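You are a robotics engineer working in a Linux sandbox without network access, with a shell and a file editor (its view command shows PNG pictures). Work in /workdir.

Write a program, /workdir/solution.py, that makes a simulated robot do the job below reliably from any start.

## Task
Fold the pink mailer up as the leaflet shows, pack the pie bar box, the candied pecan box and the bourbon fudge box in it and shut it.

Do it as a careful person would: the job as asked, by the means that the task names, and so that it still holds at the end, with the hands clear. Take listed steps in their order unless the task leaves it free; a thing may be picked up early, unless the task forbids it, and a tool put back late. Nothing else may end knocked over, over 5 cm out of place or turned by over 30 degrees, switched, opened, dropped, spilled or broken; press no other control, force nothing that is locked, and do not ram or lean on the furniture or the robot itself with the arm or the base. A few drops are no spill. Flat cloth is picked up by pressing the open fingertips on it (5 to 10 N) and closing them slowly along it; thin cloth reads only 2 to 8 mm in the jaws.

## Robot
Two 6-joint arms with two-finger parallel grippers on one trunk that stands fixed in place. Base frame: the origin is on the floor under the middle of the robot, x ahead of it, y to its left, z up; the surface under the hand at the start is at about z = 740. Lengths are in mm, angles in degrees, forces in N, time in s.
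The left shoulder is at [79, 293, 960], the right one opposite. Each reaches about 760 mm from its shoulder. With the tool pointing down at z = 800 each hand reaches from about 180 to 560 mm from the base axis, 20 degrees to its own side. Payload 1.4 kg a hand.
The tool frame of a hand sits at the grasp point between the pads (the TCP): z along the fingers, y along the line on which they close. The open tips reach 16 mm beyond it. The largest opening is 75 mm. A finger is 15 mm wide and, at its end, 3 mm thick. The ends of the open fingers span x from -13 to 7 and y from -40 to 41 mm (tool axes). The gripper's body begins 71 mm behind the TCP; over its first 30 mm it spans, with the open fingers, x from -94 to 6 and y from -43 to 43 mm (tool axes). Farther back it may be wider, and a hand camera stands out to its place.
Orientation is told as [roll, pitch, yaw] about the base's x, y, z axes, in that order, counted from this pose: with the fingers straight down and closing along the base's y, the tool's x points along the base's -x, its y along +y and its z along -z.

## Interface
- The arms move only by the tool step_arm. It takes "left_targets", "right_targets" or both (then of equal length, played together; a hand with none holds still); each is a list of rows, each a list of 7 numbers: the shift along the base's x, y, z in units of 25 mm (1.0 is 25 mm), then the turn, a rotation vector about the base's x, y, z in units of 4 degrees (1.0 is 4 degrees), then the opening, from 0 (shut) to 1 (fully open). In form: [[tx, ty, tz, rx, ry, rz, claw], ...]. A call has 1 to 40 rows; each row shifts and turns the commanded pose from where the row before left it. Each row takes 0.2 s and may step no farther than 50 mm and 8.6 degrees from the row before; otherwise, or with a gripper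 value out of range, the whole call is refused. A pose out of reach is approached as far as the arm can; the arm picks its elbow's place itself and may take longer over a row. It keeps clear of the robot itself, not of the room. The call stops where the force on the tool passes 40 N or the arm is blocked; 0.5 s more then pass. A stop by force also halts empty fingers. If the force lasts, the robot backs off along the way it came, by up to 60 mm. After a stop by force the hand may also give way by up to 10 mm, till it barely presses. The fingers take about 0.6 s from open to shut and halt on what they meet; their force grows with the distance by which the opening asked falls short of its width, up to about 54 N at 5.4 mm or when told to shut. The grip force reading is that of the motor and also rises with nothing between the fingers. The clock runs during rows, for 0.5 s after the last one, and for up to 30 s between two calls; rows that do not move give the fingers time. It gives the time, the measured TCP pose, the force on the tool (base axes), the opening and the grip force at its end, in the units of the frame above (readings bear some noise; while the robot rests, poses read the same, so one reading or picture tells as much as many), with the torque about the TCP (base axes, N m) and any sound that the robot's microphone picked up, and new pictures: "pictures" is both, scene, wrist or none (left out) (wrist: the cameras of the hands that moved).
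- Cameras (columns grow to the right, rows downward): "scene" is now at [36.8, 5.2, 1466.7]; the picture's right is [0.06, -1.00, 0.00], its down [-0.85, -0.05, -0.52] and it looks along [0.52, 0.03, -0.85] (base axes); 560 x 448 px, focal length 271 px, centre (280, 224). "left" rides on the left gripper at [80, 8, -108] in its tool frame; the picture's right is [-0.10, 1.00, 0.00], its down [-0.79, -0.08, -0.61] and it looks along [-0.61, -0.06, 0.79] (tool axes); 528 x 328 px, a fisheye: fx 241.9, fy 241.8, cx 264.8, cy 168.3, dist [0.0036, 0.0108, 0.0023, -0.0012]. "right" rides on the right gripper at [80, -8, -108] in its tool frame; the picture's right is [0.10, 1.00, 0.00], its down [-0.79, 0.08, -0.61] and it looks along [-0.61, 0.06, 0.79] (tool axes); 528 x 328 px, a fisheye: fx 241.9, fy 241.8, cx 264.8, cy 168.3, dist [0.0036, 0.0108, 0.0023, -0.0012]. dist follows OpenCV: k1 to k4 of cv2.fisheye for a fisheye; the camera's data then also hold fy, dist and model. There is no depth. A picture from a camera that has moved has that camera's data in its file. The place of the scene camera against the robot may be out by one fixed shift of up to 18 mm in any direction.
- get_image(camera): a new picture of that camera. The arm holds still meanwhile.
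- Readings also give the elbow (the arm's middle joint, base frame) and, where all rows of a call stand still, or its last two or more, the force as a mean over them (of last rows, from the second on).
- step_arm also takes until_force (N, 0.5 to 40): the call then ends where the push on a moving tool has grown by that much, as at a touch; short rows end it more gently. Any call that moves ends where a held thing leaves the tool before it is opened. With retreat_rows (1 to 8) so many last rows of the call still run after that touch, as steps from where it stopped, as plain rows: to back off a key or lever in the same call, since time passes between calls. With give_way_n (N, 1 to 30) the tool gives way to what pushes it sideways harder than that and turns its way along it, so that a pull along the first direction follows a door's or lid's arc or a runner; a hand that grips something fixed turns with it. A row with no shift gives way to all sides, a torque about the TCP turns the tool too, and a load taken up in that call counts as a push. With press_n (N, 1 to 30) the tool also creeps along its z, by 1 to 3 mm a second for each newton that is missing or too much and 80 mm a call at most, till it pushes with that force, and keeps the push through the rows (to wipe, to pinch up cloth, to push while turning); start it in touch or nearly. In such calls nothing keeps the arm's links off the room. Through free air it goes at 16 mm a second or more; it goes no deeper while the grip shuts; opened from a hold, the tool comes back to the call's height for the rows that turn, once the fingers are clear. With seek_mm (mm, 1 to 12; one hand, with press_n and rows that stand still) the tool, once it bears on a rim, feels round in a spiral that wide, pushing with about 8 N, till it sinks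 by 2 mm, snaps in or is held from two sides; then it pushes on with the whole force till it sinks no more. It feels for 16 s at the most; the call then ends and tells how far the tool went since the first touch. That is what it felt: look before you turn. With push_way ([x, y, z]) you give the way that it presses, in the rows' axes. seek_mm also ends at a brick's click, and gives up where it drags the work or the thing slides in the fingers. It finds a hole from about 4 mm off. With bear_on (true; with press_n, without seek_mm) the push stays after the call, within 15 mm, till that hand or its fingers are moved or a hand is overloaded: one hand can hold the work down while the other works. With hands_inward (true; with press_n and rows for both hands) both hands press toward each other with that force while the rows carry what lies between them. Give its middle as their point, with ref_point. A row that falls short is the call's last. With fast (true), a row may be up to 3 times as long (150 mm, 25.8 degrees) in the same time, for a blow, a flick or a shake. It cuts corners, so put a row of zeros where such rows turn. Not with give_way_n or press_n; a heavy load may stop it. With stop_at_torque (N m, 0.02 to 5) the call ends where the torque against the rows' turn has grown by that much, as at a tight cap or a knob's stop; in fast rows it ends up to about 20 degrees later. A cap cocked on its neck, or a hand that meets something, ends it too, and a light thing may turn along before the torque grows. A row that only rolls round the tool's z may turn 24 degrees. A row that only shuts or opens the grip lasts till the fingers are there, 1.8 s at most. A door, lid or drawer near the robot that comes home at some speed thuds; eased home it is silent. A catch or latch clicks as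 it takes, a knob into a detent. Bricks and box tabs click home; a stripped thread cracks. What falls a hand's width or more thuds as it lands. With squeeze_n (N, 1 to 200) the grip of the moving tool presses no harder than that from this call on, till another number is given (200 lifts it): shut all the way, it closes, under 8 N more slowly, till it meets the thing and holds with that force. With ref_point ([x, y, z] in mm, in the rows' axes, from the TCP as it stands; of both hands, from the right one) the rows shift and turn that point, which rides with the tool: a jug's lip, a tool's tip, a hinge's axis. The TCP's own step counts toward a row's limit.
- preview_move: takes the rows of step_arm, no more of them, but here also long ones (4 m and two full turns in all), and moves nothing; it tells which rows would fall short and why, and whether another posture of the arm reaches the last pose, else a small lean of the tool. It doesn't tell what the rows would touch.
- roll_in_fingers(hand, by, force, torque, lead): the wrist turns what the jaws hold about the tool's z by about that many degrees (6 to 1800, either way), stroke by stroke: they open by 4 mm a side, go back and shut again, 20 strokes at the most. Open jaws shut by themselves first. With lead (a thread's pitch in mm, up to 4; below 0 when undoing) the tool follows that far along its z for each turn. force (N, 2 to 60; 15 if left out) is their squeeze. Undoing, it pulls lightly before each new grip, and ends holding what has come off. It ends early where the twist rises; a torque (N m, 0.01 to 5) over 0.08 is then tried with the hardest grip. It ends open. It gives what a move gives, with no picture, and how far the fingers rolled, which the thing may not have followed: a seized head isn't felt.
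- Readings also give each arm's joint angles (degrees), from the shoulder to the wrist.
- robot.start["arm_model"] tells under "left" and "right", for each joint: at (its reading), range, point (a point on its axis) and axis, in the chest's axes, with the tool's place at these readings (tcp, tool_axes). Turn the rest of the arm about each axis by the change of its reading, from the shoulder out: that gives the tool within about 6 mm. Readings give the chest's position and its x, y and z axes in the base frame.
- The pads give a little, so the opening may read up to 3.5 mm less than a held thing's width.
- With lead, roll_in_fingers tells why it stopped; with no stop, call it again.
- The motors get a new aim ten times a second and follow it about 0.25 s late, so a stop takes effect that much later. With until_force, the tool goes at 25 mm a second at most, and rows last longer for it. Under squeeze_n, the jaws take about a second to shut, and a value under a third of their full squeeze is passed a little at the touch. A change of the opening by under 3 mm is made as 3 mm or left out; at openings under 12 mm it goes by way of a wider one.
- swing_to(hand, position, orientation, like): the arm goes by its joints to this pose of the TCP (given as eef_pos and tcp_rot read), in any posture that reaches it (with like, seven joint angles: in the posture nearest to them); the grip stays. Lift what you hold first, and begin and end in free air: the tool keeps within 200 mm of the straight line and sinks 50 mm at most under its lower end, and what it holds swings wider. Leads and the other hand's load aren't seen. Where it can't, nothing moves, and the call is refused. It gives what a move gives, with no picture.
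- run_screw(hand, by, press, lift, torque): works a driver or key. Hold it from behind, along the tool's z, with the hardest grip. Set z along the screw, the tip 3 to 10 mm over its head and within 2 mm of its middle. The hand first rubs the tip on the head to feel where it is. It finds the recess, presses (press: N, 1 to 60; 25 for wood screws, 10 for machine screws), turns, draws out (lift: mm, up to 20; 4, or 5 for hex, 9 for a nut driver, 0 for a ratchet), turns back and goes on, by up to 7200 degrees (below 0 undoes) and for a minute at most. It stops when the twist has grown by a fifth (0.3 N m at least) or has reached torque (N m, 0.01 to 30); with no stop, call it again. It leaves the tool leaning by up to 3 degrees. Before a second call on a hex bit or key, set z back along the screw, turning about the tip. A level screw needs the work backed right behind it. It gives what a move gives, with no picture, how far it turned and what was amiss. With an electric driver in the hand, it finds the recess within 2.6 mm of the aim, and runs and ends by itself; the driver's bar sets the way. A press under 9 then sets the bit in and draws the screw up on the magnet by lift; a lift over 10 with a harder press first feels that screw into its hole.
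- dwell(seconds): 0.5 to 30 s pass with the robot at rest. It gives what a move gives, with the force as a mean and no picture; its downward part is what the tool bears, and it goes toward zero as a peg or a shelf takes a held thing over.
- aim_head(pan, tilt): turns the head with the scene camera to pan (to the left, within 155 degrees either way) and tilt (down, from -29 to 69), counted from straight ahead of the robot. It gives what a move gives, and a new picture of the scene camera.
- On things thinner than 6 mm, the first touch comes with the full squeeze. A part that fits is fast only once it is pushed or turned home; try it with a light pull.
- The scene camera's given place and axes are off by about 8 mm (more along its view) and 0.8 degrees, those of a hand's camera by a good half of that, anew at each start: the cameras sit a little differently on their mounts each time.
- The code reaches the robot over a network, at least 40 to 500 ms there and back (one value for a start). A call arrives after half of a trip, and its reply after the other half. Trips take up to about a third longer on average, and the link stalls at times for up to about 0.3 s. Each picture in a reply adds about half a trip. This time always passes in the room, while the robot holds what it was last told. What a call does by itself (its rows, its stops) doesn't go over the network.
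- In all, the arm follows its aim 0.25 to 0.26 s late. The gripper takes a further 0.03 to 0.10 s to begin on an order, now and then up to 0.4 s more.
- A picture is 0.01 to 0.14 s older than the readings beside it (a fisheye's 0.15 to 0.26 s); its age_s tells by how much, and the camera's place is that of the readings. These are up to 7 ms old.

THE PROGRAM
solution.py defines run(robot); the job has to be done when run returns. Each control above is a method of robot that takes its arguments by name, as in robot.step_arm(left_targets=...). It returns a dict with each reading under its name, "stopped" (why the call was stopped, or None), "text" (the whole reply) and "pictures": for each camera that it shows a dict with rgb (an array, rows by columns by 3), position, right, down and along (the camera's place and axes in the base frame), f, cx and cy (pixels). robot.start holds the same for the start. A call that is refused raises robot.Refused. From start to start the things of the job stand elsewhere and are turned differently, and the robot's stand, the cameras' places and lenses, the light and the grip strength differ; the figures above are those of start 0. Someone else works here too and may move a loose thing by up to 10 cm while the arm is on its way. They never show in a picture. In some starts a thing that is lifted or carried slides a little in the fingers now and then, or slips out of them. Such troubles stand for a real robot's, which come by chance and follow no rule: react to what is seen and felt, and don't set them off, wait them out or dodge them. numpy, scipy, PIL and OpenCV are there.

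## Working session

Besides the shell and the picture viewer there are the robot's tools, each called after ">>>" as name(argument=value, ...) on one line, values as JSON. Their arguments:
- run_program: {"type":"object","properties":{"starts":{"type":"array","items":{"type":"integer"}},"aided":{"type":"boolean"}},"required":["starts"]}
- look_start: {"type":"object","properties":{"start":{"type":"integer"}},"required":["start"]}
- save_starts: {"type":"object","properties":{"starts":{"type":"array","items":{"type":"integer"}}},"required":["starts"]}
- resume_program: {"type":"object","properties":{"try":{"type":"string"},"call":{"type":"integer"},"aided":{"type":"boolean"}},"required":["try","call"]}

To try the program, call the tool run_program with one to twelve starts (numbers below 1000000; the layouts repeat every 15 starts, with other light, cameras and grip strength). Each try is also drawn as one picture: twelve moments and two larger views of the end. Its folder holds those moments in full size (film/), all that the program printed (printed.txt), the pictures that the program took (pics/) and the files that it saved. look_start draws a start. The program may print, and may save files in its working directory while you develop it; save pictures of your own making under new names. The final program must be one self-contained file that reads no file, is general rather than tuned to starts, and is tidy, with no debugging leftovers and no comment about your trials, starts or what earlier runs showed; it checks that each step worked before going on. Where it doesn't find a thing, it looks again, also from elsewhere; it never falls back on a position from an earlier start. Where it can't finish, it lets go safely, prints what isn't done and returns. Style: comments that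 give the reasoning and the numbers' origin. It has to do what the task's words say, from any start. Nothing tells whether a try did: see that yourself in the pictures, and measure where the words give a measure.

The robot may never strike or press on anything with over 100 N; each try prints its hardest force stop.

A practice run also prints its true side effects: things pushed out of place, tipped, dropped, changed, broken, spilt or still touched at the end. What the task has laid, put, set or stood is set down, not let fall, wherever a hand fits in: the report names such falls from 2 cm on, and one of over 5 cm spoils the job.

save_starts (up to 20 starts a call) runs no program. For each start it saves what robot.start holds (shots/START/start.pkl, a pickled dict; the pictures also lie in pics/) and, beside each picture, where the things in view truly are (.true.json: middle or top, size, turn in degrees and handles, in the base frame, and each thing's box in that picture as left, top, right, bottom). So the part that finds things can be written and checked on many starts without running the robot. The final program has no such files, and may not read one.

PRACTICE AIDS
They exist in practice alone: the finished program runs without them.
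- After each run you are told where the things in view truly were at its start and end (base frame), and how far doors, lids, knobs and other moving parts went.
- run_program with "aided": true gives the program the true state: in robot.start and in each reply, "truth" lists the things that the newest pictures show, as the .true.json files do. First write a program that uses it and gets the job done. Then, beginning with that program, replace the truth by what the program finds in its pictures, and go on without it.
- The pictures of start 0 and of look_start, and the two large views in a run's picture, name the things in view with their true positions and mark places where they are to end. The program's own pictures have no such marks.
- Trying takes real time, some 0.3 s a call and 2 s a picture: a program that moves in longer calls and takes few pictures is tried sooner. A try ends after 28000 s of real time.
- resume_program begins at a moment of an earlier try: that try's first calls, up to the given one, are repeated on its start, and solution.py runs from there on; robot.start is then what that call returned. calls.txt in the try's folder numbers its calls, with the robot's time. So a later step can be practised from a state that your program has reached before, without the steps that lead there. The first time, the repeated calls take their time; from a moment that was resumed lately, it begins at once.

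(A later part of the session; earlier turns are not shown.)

```bash
cd /workdir && cat src/p2.py
```

```text
# --------------------------------------------------------------------------------------- vision


class View:
    """One picture with its camera: place p and axes R (right, down, along) in the base frame."""

    def __init__(self, picture, p, R):
        self.p, self.R = p, R
        self.f = V(picture['f'], picture.get('fy', picture['f']))
        self.centre = V(picture['cx'], picture['cy'])
        self.dist = picture.get('dist')
        rgb = np.asarray(picture['rgb'])
        self.size = V(rgb.shape[1], rgb.shape[0])
        # Differences of log colours depend little on shading; the 12 keeps dark pixels from being noisy.
        self.log = np.log(cv2.GaussianBlur(rgb.astype(np.float32), (0, 0), .7) + 12)
        self.pink = (self.log[..., 0] + self.log[..., 2]) / 2 - self.log[..., 1]
        self.glare = (rgb[..., 0] > 226) & (rgb[..., 2] > 208)      # overexposed card is as white as a wall
        self.hidden = np.zeros(rgb.shape[:2], np.uint8)
        if self.dist is not None:       # the black corners of a fisheye picture
            black = cv2.morphologyEx((rgb.max(2) < 14).astype(np.uint8), cv2.MORPH_OPEN, np.ones((5, 5)))
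            self.hidden = cv2.dilate(black, np.ones((9, 9)))
        self.card = None

    def _bend(self, t):
        return 1 + t * t * np.polyval(np.asarray(self.dist)[::-1], t * t)

    def project(self, P):
        d = (P - self.p) @ self.R
        if self.dist is None:
            return self.centre + self.f * d[..., :2] / np.maximum(d[..., 2:], 20)
        r = np.linalg.norm(d[..., :2], axis=-1, keepdims=True) + 1e-9
        t = np.arctan2(r, d[..., 2:])
        return self.centre + self.f * d[..., :2] / r * t * self._bend(np.minimum(t, 1.6))

    def rays(self, uv):
        xy = (uv - self.centre) / self.f
        r = np.linalg.norm(xy, axis=-1, keepdims=True) + 1e-9
        t = np.arctan(r) if self.dist is None else r / self._bend(r / self._bend(r))
        return np.concatenate([xy / r * np.sin(t), np.cos(t)], -1) @ self.R.T

    @staticmethod
    def pick(image, uv, outside=0):
        """The image's values at the pixels uv."""
        grid = uv.astype(np.float32).reshape(len(uv), -1, 2)
        values = cv2.remap(image, grid, None, cv2.INTER_LINEAR, borderValue=outside)
        return values.reshape(*uv.shape[:-1], *image.shape[2:])

    def fill(self, outlines, hull=False):
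        """Mask of the polygons (or of their convex hulls) whose corners are given in the base frame."""
        mask = np.zeros_like(self.hidden)
        for outline in outlines:
            uv = np.round(self.project(outline) * 8).astype(np.int32)
            cv2.fillPoly(mask, [cv2.convexHull(uv) if hull else uv], 1, shift=3)
        return mask

    def hide(self, solids):
        """Leaves out what these convex solids cover, and rates every other pixel from -1 to 1 for card."""
        ahead = [P[(P - self.p) @ self.R[:, 2] > 20] for P in solids]
        self.hidden |= cv2.dilate(self.fill([P for P in ahead if len(P) > 2], hull=True), np.ones((5, 5)))
        # Wood is the least pink large surface; the card lies 0.16 to 0.28 above it, grey 0.04.
        wood = np.percentile(self.pink[self.hidden == 0], 20)
        self.card = np.clip((self.pink - wood - .11) / .04, self.glare - np.float32(1), 1) * (self.hidden == 0)


def cuboid(lo, hi):
    return np.array([(x, y, z) for x in (lo[0], hi[0]) for y in (lo[1], hi[1]) for z in (lo[2], hi[2])], float)


def arm_solids(arm, q, width, own_camera):
    """Convex solids round an arm; its own camera sees only the gripper."""
    p, R, joints, _ = arm.fk(q)
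    # A finger widens from its tip to its carriage, by 45 degrees on the tool's -x side.
    finger = np.vstack([cuboid((-8, -2, 18), (9, 5, 18)), cuboid((-58, -2, -34), (10, 27, -34)),
                        cuboid((-96, -2, -66), (10, 29, -50))]) + (0, width / 2, 0)
    parts = [finger, finger * (1, -1, 1), cuboid((-96, -45, -90), (10, 45, -54))]
    if own_camera:
        return [P @ R.T + p for P in parts]
    parts += [cuboid((-80, -36, -200), (-8, 36, -86)), cuboid((-10, -22, -140), (104, 22, -104))]
    ball = np.vstack([cuboid((-.6,) * 3, (.6,) * 3), np.eye(3), -np.eye(3)])
    links = [np.vstack([joints[i] + r * ball, joints[i + 1] + r * ball])
             for i, r in ((1, 70), (2, 60), (3, 62), (4, 50))]
    return [P @ R.T + p for P in parts] + links


PLATE = cuboid((0, -420, 850), (165, 420, 890))         # the plate that the arms stand on


def _outlines():
    """Points every 6 mm along each panel's outline with outward normals, and each panel's convex hull."""
    panel, points, normals, hulls = [], [], [], []
    for k, name in enumerate(NAMES):
        corners = np.array(PANELS[name][3], np.float32)
        if cv2.contourArea(corners, True) < 0:
            corners = corners[::-1]
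        for a, b in zip(corners, np.roll(corners, -1, 0)):
            n = max(1, round(np.linalg.norm(b - a) / 6))
            along = unit(b - a)
            for t in (np.arange(n) + .5) / n:
                panel.append(k)
                points.append((*(a + t * (b - a)), 0))
                normals.append((along[1], -along[0], 0))
        hull = cv2.convexHull(corners)[:, 0].astype(float)
        out = np.array([unit(e)[::-1] * (1, -1) for e in np.roll(hull, -1, 0) - hull])
        hulls.append((out.T, (out * hull).sum(1)))
    return np.array(panel), np.array(points, float), np.array(normals, float), hulls


EDGE_PANEL, EDGE_POINT, EDGE_NORMAL, HULLS = _outlines()
EDGE_SPLIT = np.flatnonzero(np.diff(EDGE_PANEL)) + 1
MOVES = np.eye(len(NAMES), dtype=bool)                  # MOVES[k, j]: panel k swings with crease j
for _k in range(1, len(NAMES)):
    MOVES[_k] |= MOVES[PARENT[_k]]


def outline_points(Rs, ts):
    return np.einsum('nij,nj->ni', Rs[EDGE_PANEL], EDGE_POINT) + ts[EDGE_PANEL]


def outlines(box):
    return np.split(outline_points(*box.frames()), EDGE_SPLIT)


def overlap(views, box):
    """Card pixels less other pixels inside the mailer's silhouette, summed over the views."""
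    polygons = outlines(box)
    return sum(float(np.vdot(view.fill(polygons).astype(np.float32), view.card)) for view in views)


def cast(Rs, ts, eye, rays):
    """Distance along each ray to the first panel that it meets, and that panel (-1: none)."""
    far, hit = np.full(len(rays), np.inf), np.full(len(rays), -1)
    for k, (R, t, (normals, reach)) in enumerate(zip(Rs, ts, HULLS)):
        o, d = (eye - t) @ R, rays @ R
        u = (np.sign(o[2]) * CARD / 2 - o[2]) / (d[:, 2] + 1e-12)
        met = (u > 0) & (u < far) & ((o[:2] + u[:, None] * d[:, :2]) @ normals < reach + .4).all(1)
        far[met], hit[met] = u[met], k
    return far, hit


def visible_edges(view, Rs, ts):
    """Outline points that the view shows: place, pixel, outward normal, panel, whether card lies behind."""
    R = Rs[EDGE_PANEL]
    X = outline_points(Rs, ts)
    facing = ((view.p - X) * R[:, :, 2]).sum(1)
    X = X + np.sign(facing)[:, None] * R[:, :, 2] * CARD / 2
    out = np.einsum('nij,nj->ni', R, EDGE_NORMAL)
    uv, distance = view.project(X), np.linalg.norm(X - view.p, axis=1)
    along = view.project(X + np.cross(R[:, :, 2], out)) - uv
    n = along[:, ::-1] * (1, -1) / (np.linalg.norm(along, axis=1, keepdims=True) + 1e-9)
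    n *= np.sign((n * (view.project(X + out) - uv)).sum(1))[:, None]
    far, hit = cast(Rs, ts, view.p, view.rays(np.clip(np.r_[uv - 1.5 * n, uv + 2.5 * n], 0, view.size)))
    inside, beyond = np.split(hit, 2)
    flush = (abs((R[:, :, 2] * Rs[beyond, :, 2]).sum(1)) > .97) & (far[len(X):] < distance + 12)
    shown = ((inside == EDGE_PANEL) & ~flush & (abs(facing) > .06 * distance)
             & (uv > 4).all(1) & (uv < view.size - 5).all(1) & (view.pick(view.hidden, uv, 1) == 0))
    return X[shown], uv[shown], n[shown], EDGE_PANEL[shown], beyond[shown] >= 0


def seek_edges(view, uv, n, inner, reach):
    """Looks along the normals for the edge; gives its offset in pixels and its strength.

    Against the table an edge is a drop in pinkness; against other card it is a step in brightness."""
    steps = np.arange(-reach - 2, reach + 3.)
    line = uv[:, None] + steps[:, None] * n[:, None]

    def drop(image):
        p = view.pick(image, line)
        return (p[:, :-4] + p[:, 1:-3] - p[:, 3:-1] - p[:, 4:]) / 2

    r = drop(view.pink) / .2
    r = np.where(inner[:, None], np.maximum(r, abs(drop(view.log[..., 0])) / .3), r)
    hidden = view.pick(view.hidden, line, 1) > 0
    r[hidden[:, :-4] | hidden[:, 4:]] = 0
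    near = np.exp(-.5 * (steps[2:-2] / reach) ** 2)
    i = ((np.minimum(r, 1) + .2 * r) * near)[:, 1:-1].argmax(1) + 1
    a, b, c = (r[np.arange(len(i)), i + k] for k in (-1, 0, 1))
    return steps[2:-2][i] + np.clip((a - c) / (2 * np.minimum(a - 2 * b + c, -1e-6)), -1, 1), b


def fit_edges(views, box, spread, play, reaches):
    """Robust least squares of the mailer's state and of a small shift of each camera on the edges seen.

    spread and play are the standard deviations expected of the state and of a camera (mm, degrees).
    Box and views are changed. Gives the edges' information matrix and the share of the silhouette matched."""
    m = len(box.state)
    prior = np.diag(1 / np.r_[spread, np.tile(np.repeat(play, 3), len(views))] ** 2)
    total = np.zeros(len(prior))
    for reach in reaches:
        Rs, ts = box.frames()
        hinges, axes = np.einsum('kij,kj->ki', Rs, HINGE) + ts, np.einsum('kij,kj->ki', Rs, AXIS)
        axes[0] = UP
        rows = []
        for i, view in enumerate(views):
            X, uv, n, panel, inner = visible_edges(view, Rs, ts)
            if not len(X):
                continue
            offset, strength = seek_edges(view, uv, n, inner, reach)
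            G = np.stack([((view.project(X + e / 10) - uv) * n).sum(1) * 10 for e in np.eye(3)], 1)
            J = np.zeros((len(X), len(prior)))
            J[:, :2] = G[:, :2]
            J[:, 2:m] = np.radians((np.cross(axes, X[:, None] - hinges) * G[:, None]).sum(2)) * MOVES[panel]
            J[:, m + 6 * i:m + 6 * i + 6] = -np.c_[G, np.radians(np.cross(X - view.p, G))]
            rows.append((J, offset, strength, inner))
        if not rows:
            return 0 * prior, 0
        J, offset, strength, inner = map(np.concatenate, zip(*rows))
        trust = np.clip((strength - .2) / .3, 0, 1) * np.where(inner, .3, 1) / 4     # 2 px for a good edge
        x = np.zeros(len(prior))
        for k in range(8):
            miss = offset - J @ x
            w = trust / (1 + (miss / max(.8, reach / (2 + 1.2 * k))) ** 2) ** 2
            info = J.T @ (J * w[:, None])
            x = np.linalg.solve(info + prior, J.T @ (w * offset) - prior @ total)
        total += x
        box.state += x[:m]
        for view, d in zip(views, x[m:].reshape(-1, 6)):
            view.p, view.R = view.p + d[:3], rv(*d[3:]) @ view.R
    return info, ((abs(miss) < 1.5) & (strength > .3) & ~inner).sum() / max(40, (~inner).sum())


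def spreads(pose, creases):
    return np.r_[pose, pose, pose / 3, np.full(len(NAMES) - 1, creases)]


def climb(score, x, steps, halvings):
    """Coordinate ascent of score from x, in steps that are halved so many times."""
    x, best = V(*x), score(x)
    for size in .5 ** np.arange(halvings + 1):
        for _ in range(12):
            trials = [x + sign * size * d for d in np.diag(steps) for sign in (1, -1)]
            scores = [score(t) for t in trials]
            if max(scores) <= best:
                break
            x, best = trials[int(np.argmax(scores))], max(scores)
    return x, best


def search_pose(views, box):
    """The mailer's pose from anywhere on the table, for its present shape; views[0] is the scene camera's."""
    view = views[0]
    centres = [P.mean(0) for P in outlines(box.but((0, 0, 0)))]
    probes = np.vstack([c + .75 * (P[::5] - c) for c, P in zip(centres, outlines(box.but((0, 0, 0))))])
    grid = np.array([(x, y, 0) for x in range(220, 700, 15) for y in range(-360, 400, 15)], float)
    card, found = cv2.GaussianBlur(view.card, (0, 0), 1.5), []
    for yaw in range(-180, 180, 10):
        score = view.pick(card, view.project(grid[:, None] + probes @ yawed(yaw).T)).mean(1)
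        pose = (*grid[score.argmax(), :2], yaw)
        found.append((overlap(views, box.but(pose)), pose))
    tops = [climb(lambda p: overlap(views, box.but(p)), pose, (12, 12, 4), 2) for _, pose in sorted(found)[-4:]]
    return max(tops, key=lambda top: top[1])[0]


def scan_creases(views, box, names):
    """Tries each named crease over its whole range. The expected angle wins where the views cannot tell."""
    expected = box.but()
    for name in 2 * list(names):
        low = -70 if name == 'lid' else -30 if 'ear' in name else 0
        trials = [box.but(**{name: a}) for a in (box[name], *np.arange(low, 125, 7.))]
        if name == 'back':      # the lid makes most of the silhouette, so it is also tried pointing as it does
            trials += [trial.but(lid=box['lid'] + box['back'] - trial['back']) for trial in trials[1:]]
        box.state = max(trials, key=lambda trial: overlap(views, trial) - .6 * abs(trial.state - expected.state).sum()).state


def measure(views, expected, creases):
    """The share of the silhouette that is matched, and the mailer's state, from what it is expected to be."""
    found = []
    for names, anywhere in ((creases, False), (NAMES[1:], False), (creases, True)):
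        box, cameras = expected.but(), [copy.copy(view) for view in views]
        if anywhere:
            box.state[:3] = search_pose(views, box)
        for _ in range(2):
            box.state[:3] = climb(lambda p: overlap(views, box.but(p)), box.pose, (8, 8, 3), 2)[0]
            scan_creases(views, box, names)
        _, matched = fit_edges(cameras, box, spreads(6, 6), (.8, .25), (7, 5, 4, 3, 2))
        if not found or matched > found[0] + .03:
            found = matched, box
        if found[0] > .78:
            break
    return found


def lock_on(view, box):
    """Turns a camera that may be off by many degrees until the mailer's silhouette falls on the card."""
    mask, card = (cv2.resize(a.astype(np.float32), None, fx=.25, fy=.25, interpolation=cv2.INTER_AREA)
                  for a in (view.fill(outlines(box)), view.card))
    match = cv2.matchTemplate(np.pad(card, 12), mask, cv2.TM_CCORR)
    du, dv = np.degrees((V(*cv2.minMaxLoc(match)[3]) - 12) * 4 / view.f)
    view.R = view.R @ rv(dv, -du, 0)


GOOD = V(90, 46, 20)                    # length, width and height of each small box
GOODS = ('pie bar', 'candied pecan', 'bourbon fudge')


def good_corners(pose, z=TABLE):
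    return cuboid(-GOOD * (.5, .5, 0), GOOD * (.5, .5, 1)) @ yawed(pose[2]).T + (*pose[:2], z)


def colour_map(view, name, box, inside):
    """Rates each pixel from -1 to 1 for the colour of this good, and from 0 to 1 for bare wood.

    Against the wood the pie bar box is redder (pinkness +0.1), the pecan box greener (red -0.3), the fudge box
    lacks blue (yellow +0.5) and the card has more of it (yellow -0.5)."""
    red, yellow = view.log[..., 0] - view.log[..., 1], view.log[..., 1] - view.log[..., 2]
    shown = (view.hidden == 0) & (cv2.dilate(view.fill(outlines(box)), np.ones((3, 3))) == 0)
    table = view.fill([cuboid((300, -430, TABLE), (650, 430, TABLE))], hull=True).astype(bool) & shown
    red, yellow = red - np.median(red[table]), yellow - np.median(yellow[table])
    rating = {'pie bar': np.min([(red - yellow - .08) / .06, (red + .03) / .04, (yellow + .27) / .05], 0),
              'candied pecan': np.minimum((yellow - red - .09) / .06, (-red - .1) / .06),
              'bourbon fudge': (yellow - .17) / .1}[name]
    if inside:      # only what shows through the mailer's opening; there shaded card is as red as the pie bar box
        wings = [P for panel, P in zip(NAMES, outlines(box)) if 'wing' in panel]
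        opening = view.fill([box.to_base(cuboid((-60, -92, 65), (60, 92, 65)))], hull=True)
        shown = (view.hidden == 0) & (opening > view.fill(wings))
        if name == 'pie bar':
            card = np.percentile(yellow[view.fill(outlines(box)) > 0], 35)
            rating = np.min([(yellow - card - .08) / .04, (.25 - yellow) / .1, (red + .03) / .05], 0)
        return np.clip(rating, -1, 1) * shown, np.zeros_like(red)
    wood = (abs(red) < .06) & (abs(yellow) < .1)
    return np.clip(rating, -1, 1) * shown, np.where(shown, wood, .6).astype(np.float32)


def find_good(views, name, box, inside=False):
    """Pose (x, y, direction of the long side) of a good on the table or in the mailer, or None."""
    maps = [colour_map(view, name, box, inside) for view in views]
    px, z = 4, TABLE + CARD * inside
    xs, ys = np.arange(130, 820, px), np.arange(-660, 700, px)
    plan = np.stack([*np.meshgrid(xs, ys, indexing='ij'), np.full((len(xs), len(ys)), z + 14)], -1)
    colour, wood = zip(*[[view.pick(a, view.project(plan)) for a in pair] for view, pair in zip(views, maps)])
    colour, wood = sum(colour) / np.maximum(1, np.count_nonzero(colour, axis=0), dtype=np.float32), np.max(wood, 0)
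    u, v = np.mgrid[-20:21, -20:21] * px
    best = (-np.inf,)
    for yaw in range(0, 180, 12):
        # Distance outside the good's rectangle: its colour within, wood in a ring round it.
        d = np.maximum(abs(u * cos(yaw) + v * sin(yaw)) - GOOD[0] / 2, abs(v * cos(yaw) - u * sin(yaw)) - GOOD[1] / 2)
        within, ring = (k.astype(np.float32) / k.sum() for k in (d < 0, (d > 10) & (d < 24)))
        score = cv2.filter2D(colour, -1, within - ring / 2) + cv2.filter2D(wood, -1, ring)
        i, j = np.unravel_index(score[xs < 730].argmax(), score.shape)      # no hand reaches farther
        best = max(best, (score[i, j], (xs[i], ys[j], yaw)))

    def masks(pose):
        corners = good_corners(pose, z)         # in the mailer, neighbours hide all but the top
        return [view.fill([corners[1::2] if inside else corners], hull=True) for view in views]

    def match(pose):
        return sum(float((mask * m[0]).sum()) for mask, m in zip(masks(pose), maps))

    pose, score = climb(match, best[1], (6, 6, 8), 3)
    around = np.linalg.norm(plan[..., :2] - pose[:2], axis=2)
    if pose[0] > 660 and wood[(around > 52) & (around < 70)].mean() < .45:
        return None         # one of the leaflet's drawings, which have paper round them
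    shown = sum(np.count_nonzero(mask * m[0]) for mask, m in zip(masks(pose), maps))
    return pose if score > (.1 if inside else .2) * shown and shown > .4 * max(map(np.sum, masks(pose))) else None
```

```bash
cd /workdir && for d in runs/087_start*; do echo $d; grep -E "shut:" $d/trace.txt | tail -3 | cut -c1-150; grep '^== ' $d/trace.txt | tail -1 | cut -c1-220; done
```

```text
runs/087_start15
316 shut:1559 l[-35,17,84]F[-2,-3,2]w58 M[407,32,-87] fr90 ba91 li74 tu102 Lfe90 Lou90 Lto82 Lin97 Rbe90 Rwi95 Rto83 Rin97
317 shut:1560 l[-38,16,70]F[-1,-1,4]w61 M[407,32,-87] fr89 ba91 li91 tu89 Lfe90 Lou90 Lto82 Lin97 Rbe90 Rwi95 Rto83 Rin97
318 shut:1564 l[-40,16,235]F[-3,-2,-2]w61 r[160,20,107]F[-1,0,-2]w0
== 319 shut M[407,32,-87] fr89 ba91 li91 tu89 Lfe90 Lbe81 Lwi95 Lou90 Lto82 Lin97 Rfe82 Rbe90 Rwi95 Rou90 Rto83 Rin97 | m0.89 e[0,-1,1]
runs/087_start18
331 shut:1559 l[-37,19,84]F[-2,-3,2]w58 M[397,41,-85] fr90 ba91 li74 tu102 Lfe90 Lwi95 Lto83 Lin96 Rfe90 Rbe90 Rwi95 Rto82
332 shut:1560 l[-40,19,70]F[-0,-1,4]w58 M[397,41,-85] fr89 ba91 li91 tu89 Lfe90 Lwi95 Lto83 Lin96 Rfe90 Rwi95 Rto82 Rin97
333 shut:1564 l[-41,19,232]F[-2,-1,-1]w58 r[160,19,108]F[-1,-2,-1]w0
== 334 shut M[397,41,-85] fr89 ba91 li91 tu89 Lfe90 Lbe81 Lwi95 Lou90 Lto83 Lin96 Rfe90 Rbe90 Rwi95 Rou90 Rto82 Rin97 | m0.89 e[2,1,-1] Lto+7 Rto-6
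runs/087_start26
346 shut:1559 l[-48,19,81]F[-2,-2,1]w58 M[398,42,-81] fr89 ba91 li90 tu89 Lou90 Lto86 Lin94 Rfe90 Rwi95 Rou90 Rto85 Rin94
347 shut:1560 l[-52,16,70]F[-2,-2,7]w60 M[398,42,-81] fr89 ba91 li91 tu88 Lou90 Lto86 Lin94 Rfe90 Rwi95 Rou90 Rto85 Rin94
348 shut:1564 l[-52,10,236]F[-3,-3,-2]w61 r[161,21,106]F[-2,-2,0]w0
== 349 shut M[398,42,-81] fr89 ba91 li91 tu88 Lfe87 Lbe82 Lwi95 Lou90 Lto86 Lin94 Rfe90 Rbe81 Rwi95 Rou90 Rto85 Rin94 | m0.93 e[0,3,0] li+9 Rto-7
runs/087_start27
350 shut:1559 l[-34,18,85]F[-0,2,3]w59 M[390,41,-87] fr90 ba91 li73 tu102 Lfe90 Lwi95 Lou90 Lto83 Lin96 Rwi95 Rto82 Rin97
351 shut:1560 l[-37,17,71]F[-1,-0,4]w59 M[390,41,-87] fr89 ba91 li89 tu90 Lfe90 Lwi95 Lou90 Lto83 Lin96 Rwi95 Rto82 Rin97
352 shut:1564 l[-37,19,232]F[-1,-0,-2]w59 r[160,20,108]F[-1,0,-1]w0
== 353 shut M[390,41,-87] fr89 ba91 li89 tu90 Lfe90 Lbe79 Lwi95 Lou90 Lto83 Lin96 Rfe87 Rbe82 Rwi95 Rou90 Rto82 Rin97 | m0.91 e[1,-1,0] tu-13
runs/087_start28
== 328 park['pie bar'] M[393,1,-3] fr90 ba89 li-26 tu43 Lfe87 Lbe82 Lwi95 Lou90 Lto84 Lin95 Rfe86 Rbe-19 Rwi95 Rou90 Rto84 Rin95 | m0.86 e[4,4,0] Lwi+9 Lou+27 Lto+21 Rou+6 Rto+12
runs/087_start32
== 320 pack['pie bar'] FAILED M[385,-1,-5] fr90 ba89 li-25 tu44 Lfe87 Lbe79 Lwi95 Lou90 Lto84 Lin95 Rfe86 Rbe79 Rwi95 Rou90 Rto80 Rin100 | m0.89 e[2,-0,1] Lwi+8 Lou+7 Lto+8
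runs/087_start34
336 shut:1559 l[-36,16,86]F[0,1,3]w58 M[400,40,-84] fr90 ba91 li71 tu102 Lfe90 Lwi94 Lou90 Lto84 Lin95 Rfe90 Rwi95 Rto82
337 shut:1560 l[-40,16,72]F[-2,0,3]w61 M[400,40,-84] fr89 ba91 li89 tu90 Lfe90 Lwi94 Lou90 Lto84 Lin95 Rfe90 Rwi95 Rto82
338 shut:1564 l[-40,13,235]F[-3,-2,-1]w61 r[160,20,108]F[-0,0,-1]w0
== 339 shut M[400,40,-84] fr89 ba91 li89 tu90 Lfe90 Lbe83 Lwi94 Lou90 Lto84 Lin95 Rfe90 Rbe83 Rwi95 Rou90 Rto82 Rin97 | m0.94 e[-0,1,-1]
runs/087_start35
324 shut:1559 l[-36,19,84]F[1,1,4]w58 M[401,34,-86] fr90 ba91 li73 tu102 Lfe90 Lou90 Lto84 Lin96 Rfe90 Rwi96 Rto83 Rin96
325 shut:1560 l[-38,18,70]F[-1,-0,4]w58 M[401,34,-86] fr89 ba91 li91 tu89 Lfe90 Lou90 Lto84 Lin96 Rfe90 Rwi96 Rto83 Rin96
326 shut:1564 l[-42,18,234]F[-2,-4,-1]w58 r[160,20,108]F[-0,1,-2]w0
== 327 shut M[401,34,-86] fr89 ba91 li91 tu89 Lfe90 Lbe82 Lwi95 Lou90 Lto84 Lin96 Rfe90 Rbe83 Rwi96 Rou90 Rto83 Rin96 | m0.85 e[2,-2,-1]
runs/087_start39
347 shut:1559 l[-37,20,84]F[-1,-2,2]w59 M[396,41,-85] fr90 ba91 li73 tu102 Lfe90 Lwi95 Lou90 Lto84 Lin95 Rfe90 Rwi96 Rto82
348 shut:1560 l[-39,19,71]F[-1,1,3]w59 M[396,41,-85] fr89 ba91 li90 tu90 Lfe90 Lwi95 Lou90 Lto84 Lin95 Rfe90 Rwi96 Rto82
349 shut:1564 l[-42,15,234]F[2,2,1]w59 r[160,19,108]F[-1,1,-1]w0
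== 350 shut M[396,41,-85] fr89 ba91 li90 tu90 Lfe90 Lbe80 Lwi95 Lou90 Lto84 Lin95 Rfe90 Rbe84 Rwi96 Rou90 Rto82 Rin97 | m0.90 e[3,1,1] Lto+12
runs/087_start44
340 shut:1559 l[-34,15,83]F[-2,-2,1]w59 M[407,31,-87] fr90 ba91 li74 tu101 Lfe90 Lwi96 Lou90 Lto82 Lin98 Rfe90 Rwi96 Rto82
341 shut:1560 l[-38,13,69]F[-1,0,4]w59 M[407,31,-87] fr89 ba91 li91 tu89 Lfe90 Lwi96 Lou90 Lto82 Lin98 Rfe90 Rwi96 Rto82
342 shut:1564 l[-39,13,234]F[-4,-2,-1]w59 r[161,20,108]F[-1,-1,-2]w0
== 343 shut M[407,31,-87] fr89 ba91 li91 tu89 Lfe90 Lbe84 Lwi96 Lou90 Lto82 Lin98 Rfe90 Rbe85 Rwi96 Rou90 Rto82 Rin97 | m0.88 e[-1,-3,0] Rto-7 Rin+7
```

```bash
cd /workdir && grep -E '^== |FAILED|  !' runs/087_start28/trace.txt | cut -c1-230; ls runs/087_start28 | head -20
```

```text
  ! 31 lower:962 stopped in row 2 (left hand): the force on the tool changed by as much as was asked; the commanded p
  ! 40 lower:962 stopped in row 5 (right hand): the force on the tool changed by as much as was asked; the commanded 
  ! 44 rake:922 right hand out of reach, approached as far as the arm can: row 24 (row 24: the arm is stretched; sho
  ! 45 rake:924 right hand out of reach, approached as far as the arm can: row 1 (row 1: the arm is stretched; short
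  ! 48 rake:922 right hand out of reach, approached as far as the arm can: row 24 (row 24: the arm is stretched; sho
  ! 49 rake:924 right hand out of reach, approached as far as the arm can: row 1 (row 1: the arm is stretched; short
  ! 52 rake:922 right hand out of reach, approached as far as the arm can: row 24 (row 24: the arm is stretched; sho
  ! 53 rake:924 right hand out of reach, approached as far as the arm can: row 1 (row 1: the arm is stretched; short
  ! 56 rake:922 right hand out of reach, approached as far as the arm can: row 24 (row 24: the arm is stretched; sho
  ! 57 rake:924 right hand out of reach, approached as far as the arm can: row 1 (row 1: the arm is stretched; short
  ! 60 rake:922 right hand out of reach, approached as far as the arm can: row 24 (row 24: the arm is stretched; sho
  ! 61 rake:924 right hand out of reach, approached as far as the arm can: row 1 (row 1: the arm is stretched; short
== 63 park['pie bar'] M[452,54,-34]  | m0.97 e[0,0,0]
== 68 drag[] M[445,49,-87]  | m0.94 e[0,0,-0]
== 73 drag[] M[418,40,-91]  | m0.91 e[0,0,0]
== 85 prise_lid M[417,41,-90] li5 | m0.91 e[-0,0,-0]
== 98 crease_tuck M[417,40,-90] li6 tu55 | m0.93 e[-2,1,0]
== 107 crease_front M[417,43,-90] fr16 li6 tu54 | m0.93 e[-1,1,0]
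  ! 113 raise_walls:1275 stopped in row 20 (right hand): the force on the tool passed its limit at 40 N (the readings are fro
  FAILED 113 raise_walls FAILED stopped in row 20 (right hand): the force on the tool passed its limit
== 123 raise_walls FAILED M[417,26,-91] fr65 li7 tu54 | m0.91 e[-1,1,0]
== 139 raise_walls M[418,37,-90] fr95 ba90 tu43 Lfe-38 Lbe-19 Rfe-38 Rbe-19 | m0.93 e[-2,1,0]
== 147 carry[] M[436,13,-14] fr95 ba90 tu44 Lfe-38 Lbe-19 Rfe-38 Rbe-19 | m0.94 e[-1,1,-0]
== 155 carry[] M[438,7,1] fr95 ba90 tu44 Lfe-38 Lbe-19 Rfe-38 Rbe-19 | m0.88 e[-1,1,0]
== 166 fold_ear[1, -1] M[444,2,-1] fr95 ba90 tu44 Lfe88 Lbe-19 Rfe-38 Rbe-19 | m0.94 e[-1,0,0]
== 176 fold_ear[1, 1] M[445,3,-1] fr95 ba90 tu44 Lfe88 Lbe83 Rfe-38 Rbe-19 | m0.94 e[-1,-0,0]
== 186 fold_ear[-1, -1] M[452,9,1] fr95 ba90 tu44 Lfe88 Lbe83 Rfe88 Rbe-19 | m0.94 e[-2,1,1]
== 195 fold_ear[-1, 1] M[454,6,1] fr95 ba90 tu44 Lfe88 Lbe83 Rfe88 Rbe-19 | m0.94 e[-1,3,1]
== 202 crease_side[-1] M[454,6,1] fr95 ba90 tu44 Lfe88 Lbe83 Rfe86 Rbe-19 Rou18 | m0.95 e[-2,1,1]
== 228 roll_side[-1] M[454,7,1] fr95 ba90 tu44 Lfe88 Lbe83 Rfe86 Rbe-19 Rou90 Rto82 Rin97 | m0.94 e[0,0,1]
== 235 crease_side[1] M[451,9,2] fr95 ba90 tu44 Lfe87 Lbe82 Lou20 Rfe86 Rbe-19 Rou90 Rto83 Rin97 | m0.88 e[-1,-1,0]
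== 258 roll_side[1] M[451,7,2] fr91 ba90 tu44 Lfe87 Lbe82 Lou90 Lto83 Lin96 Rfe86 Rbe-19 Rou90 Rto83 Rin97 | m0.92 e[0,0,1]
== 267 carry[] M[389,5,5] fr90 ba90 tu44 Lfe87 Lbe82 Lou90 Lto83 Lin96 Rfe86 Rbe-19 Rou90 Rto83 Rin96 | m0.96 e[-0,2,0]
== 277 fold_wing[1] M[389,4,5] fr90 ba90 tu44 Lfe87 Lbe82 Lwi96 Lou90 Lto84 Lin96 Rfe86 Rbe-19 Rou90 Rto83 Rin96 | m0.94 e[0,2,1]
== 285 carry[] M[388,3,-2] fr90 ba90 tu44 Lfe87 Lbe82 Lwi95 Lou90 Lto84 Lin96 Rfe86 Rbe-19 Rou90 Rto83 Rin96 | m0.95 e[-1,3,-0]
== 295 fold_wing[-1] M[388,3,-2] fr90 ba91 tu43 Lfe87 Lbe82 Lwi95 Lou90 Lto84 Lin95 Rfe86 Rbe-19 Rwi95 Rou90 Rto84 Rin96 | m0.95 e[-0,3,-0]
== 305 open_lid M[393,1,-3] fr90 ba89 li-26 tu43 Lfe87 Lbe82 Lwi95 Lou90 Lto84 Lin95 Rfe86 Rbe-19 Rwi95 Rou90 Rto84 Rin95 | m0.94 e[1,2,0]
  ! 308 rake:922 right hand out of reach, approached as far as the arm can: row 24 (row 24: the arm is stretched; sho
  ! 309 rake:924 right hand out of reach, approached as far as the arm can: row 1 (row 1: the arm is stretched; short
== 311 park['pie bar'] M[393,1,-3] fr90 ba89 li-26 tu43 Lfe87 Lbe82 Lwi95 Lou90 Lto84 Lin95 Rfe86 Rbe-19 Rwi95 Rou90 Rto84 Rin95 | m0.79 e[-2,4,-0] Lou+12 Rto+19
  ! 314 rake:922 right hand out of reach, approached as far as the arm can: row 24 (row 24: the arm is stretched; sho
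  ! 315 rake:924 right hand out of reach, approached as far as the arm can: row 1 (row 1: the arm is stretched; short
== 317 park['pie bar'] M[393,1,-3] fr90 ba89 li-26 tu43 Lfe87 Lbe82 Lwi95 Lou90 Lto84 Lin95 Rfe86 Rbe-19 Rwi95 Rou90 Rto84 Rin95 | m0.64 e[-3,5,-1] fr-13 Lou+28 Lto+20 Rto+31
  ! 320 rake:922 right hand out of reach, approached as far as the arm can: row 24 (row 24: the arm is stretched; sho
  ! 321 rake:924 right hand out of reach, approached as far as the arm can: row 1 (row 1: the arm is stretched; short
== 322 park['pie bar'] M[393,1,-3] fr90 ba89 li-26 tu43 Lfe87 Lbe82 Lwi95 Lou90 Lto84 Lin95 Rfe86 Rbe-19 Rwi95 Rou90 Rto84 Rin95 | m0.63 e[-2,6,-1] fr-18 Lou+31 Lto+18 Rto+34 Rin+6
  ! 325 rake:922 right hand out of reach, approached as far as the arm can: row 24 (row 24: the arm is stretched; sho
  ! 326 rake:924 right hand out of reach, approached as far as the arm can: row 1 (row 1: the arm is stretched; short
== 328 park['pie bar'] M[393,1,-3] fr90 ba89 li-26 tu43 Lfe87 Lbe82 Lwi95 Lou90 Lto84 Lin95 Rfe86 Rbe-19 Rwi95 Rou90 Rto84 Rin95 | m0.86 e[4,4,0] Lwi+9 Lou+27 Lto+21 Rou+6 Rto+12
calls.txt
film
film.png
log.pkl
pics
printed.txt
solution.py
trace.txt
```

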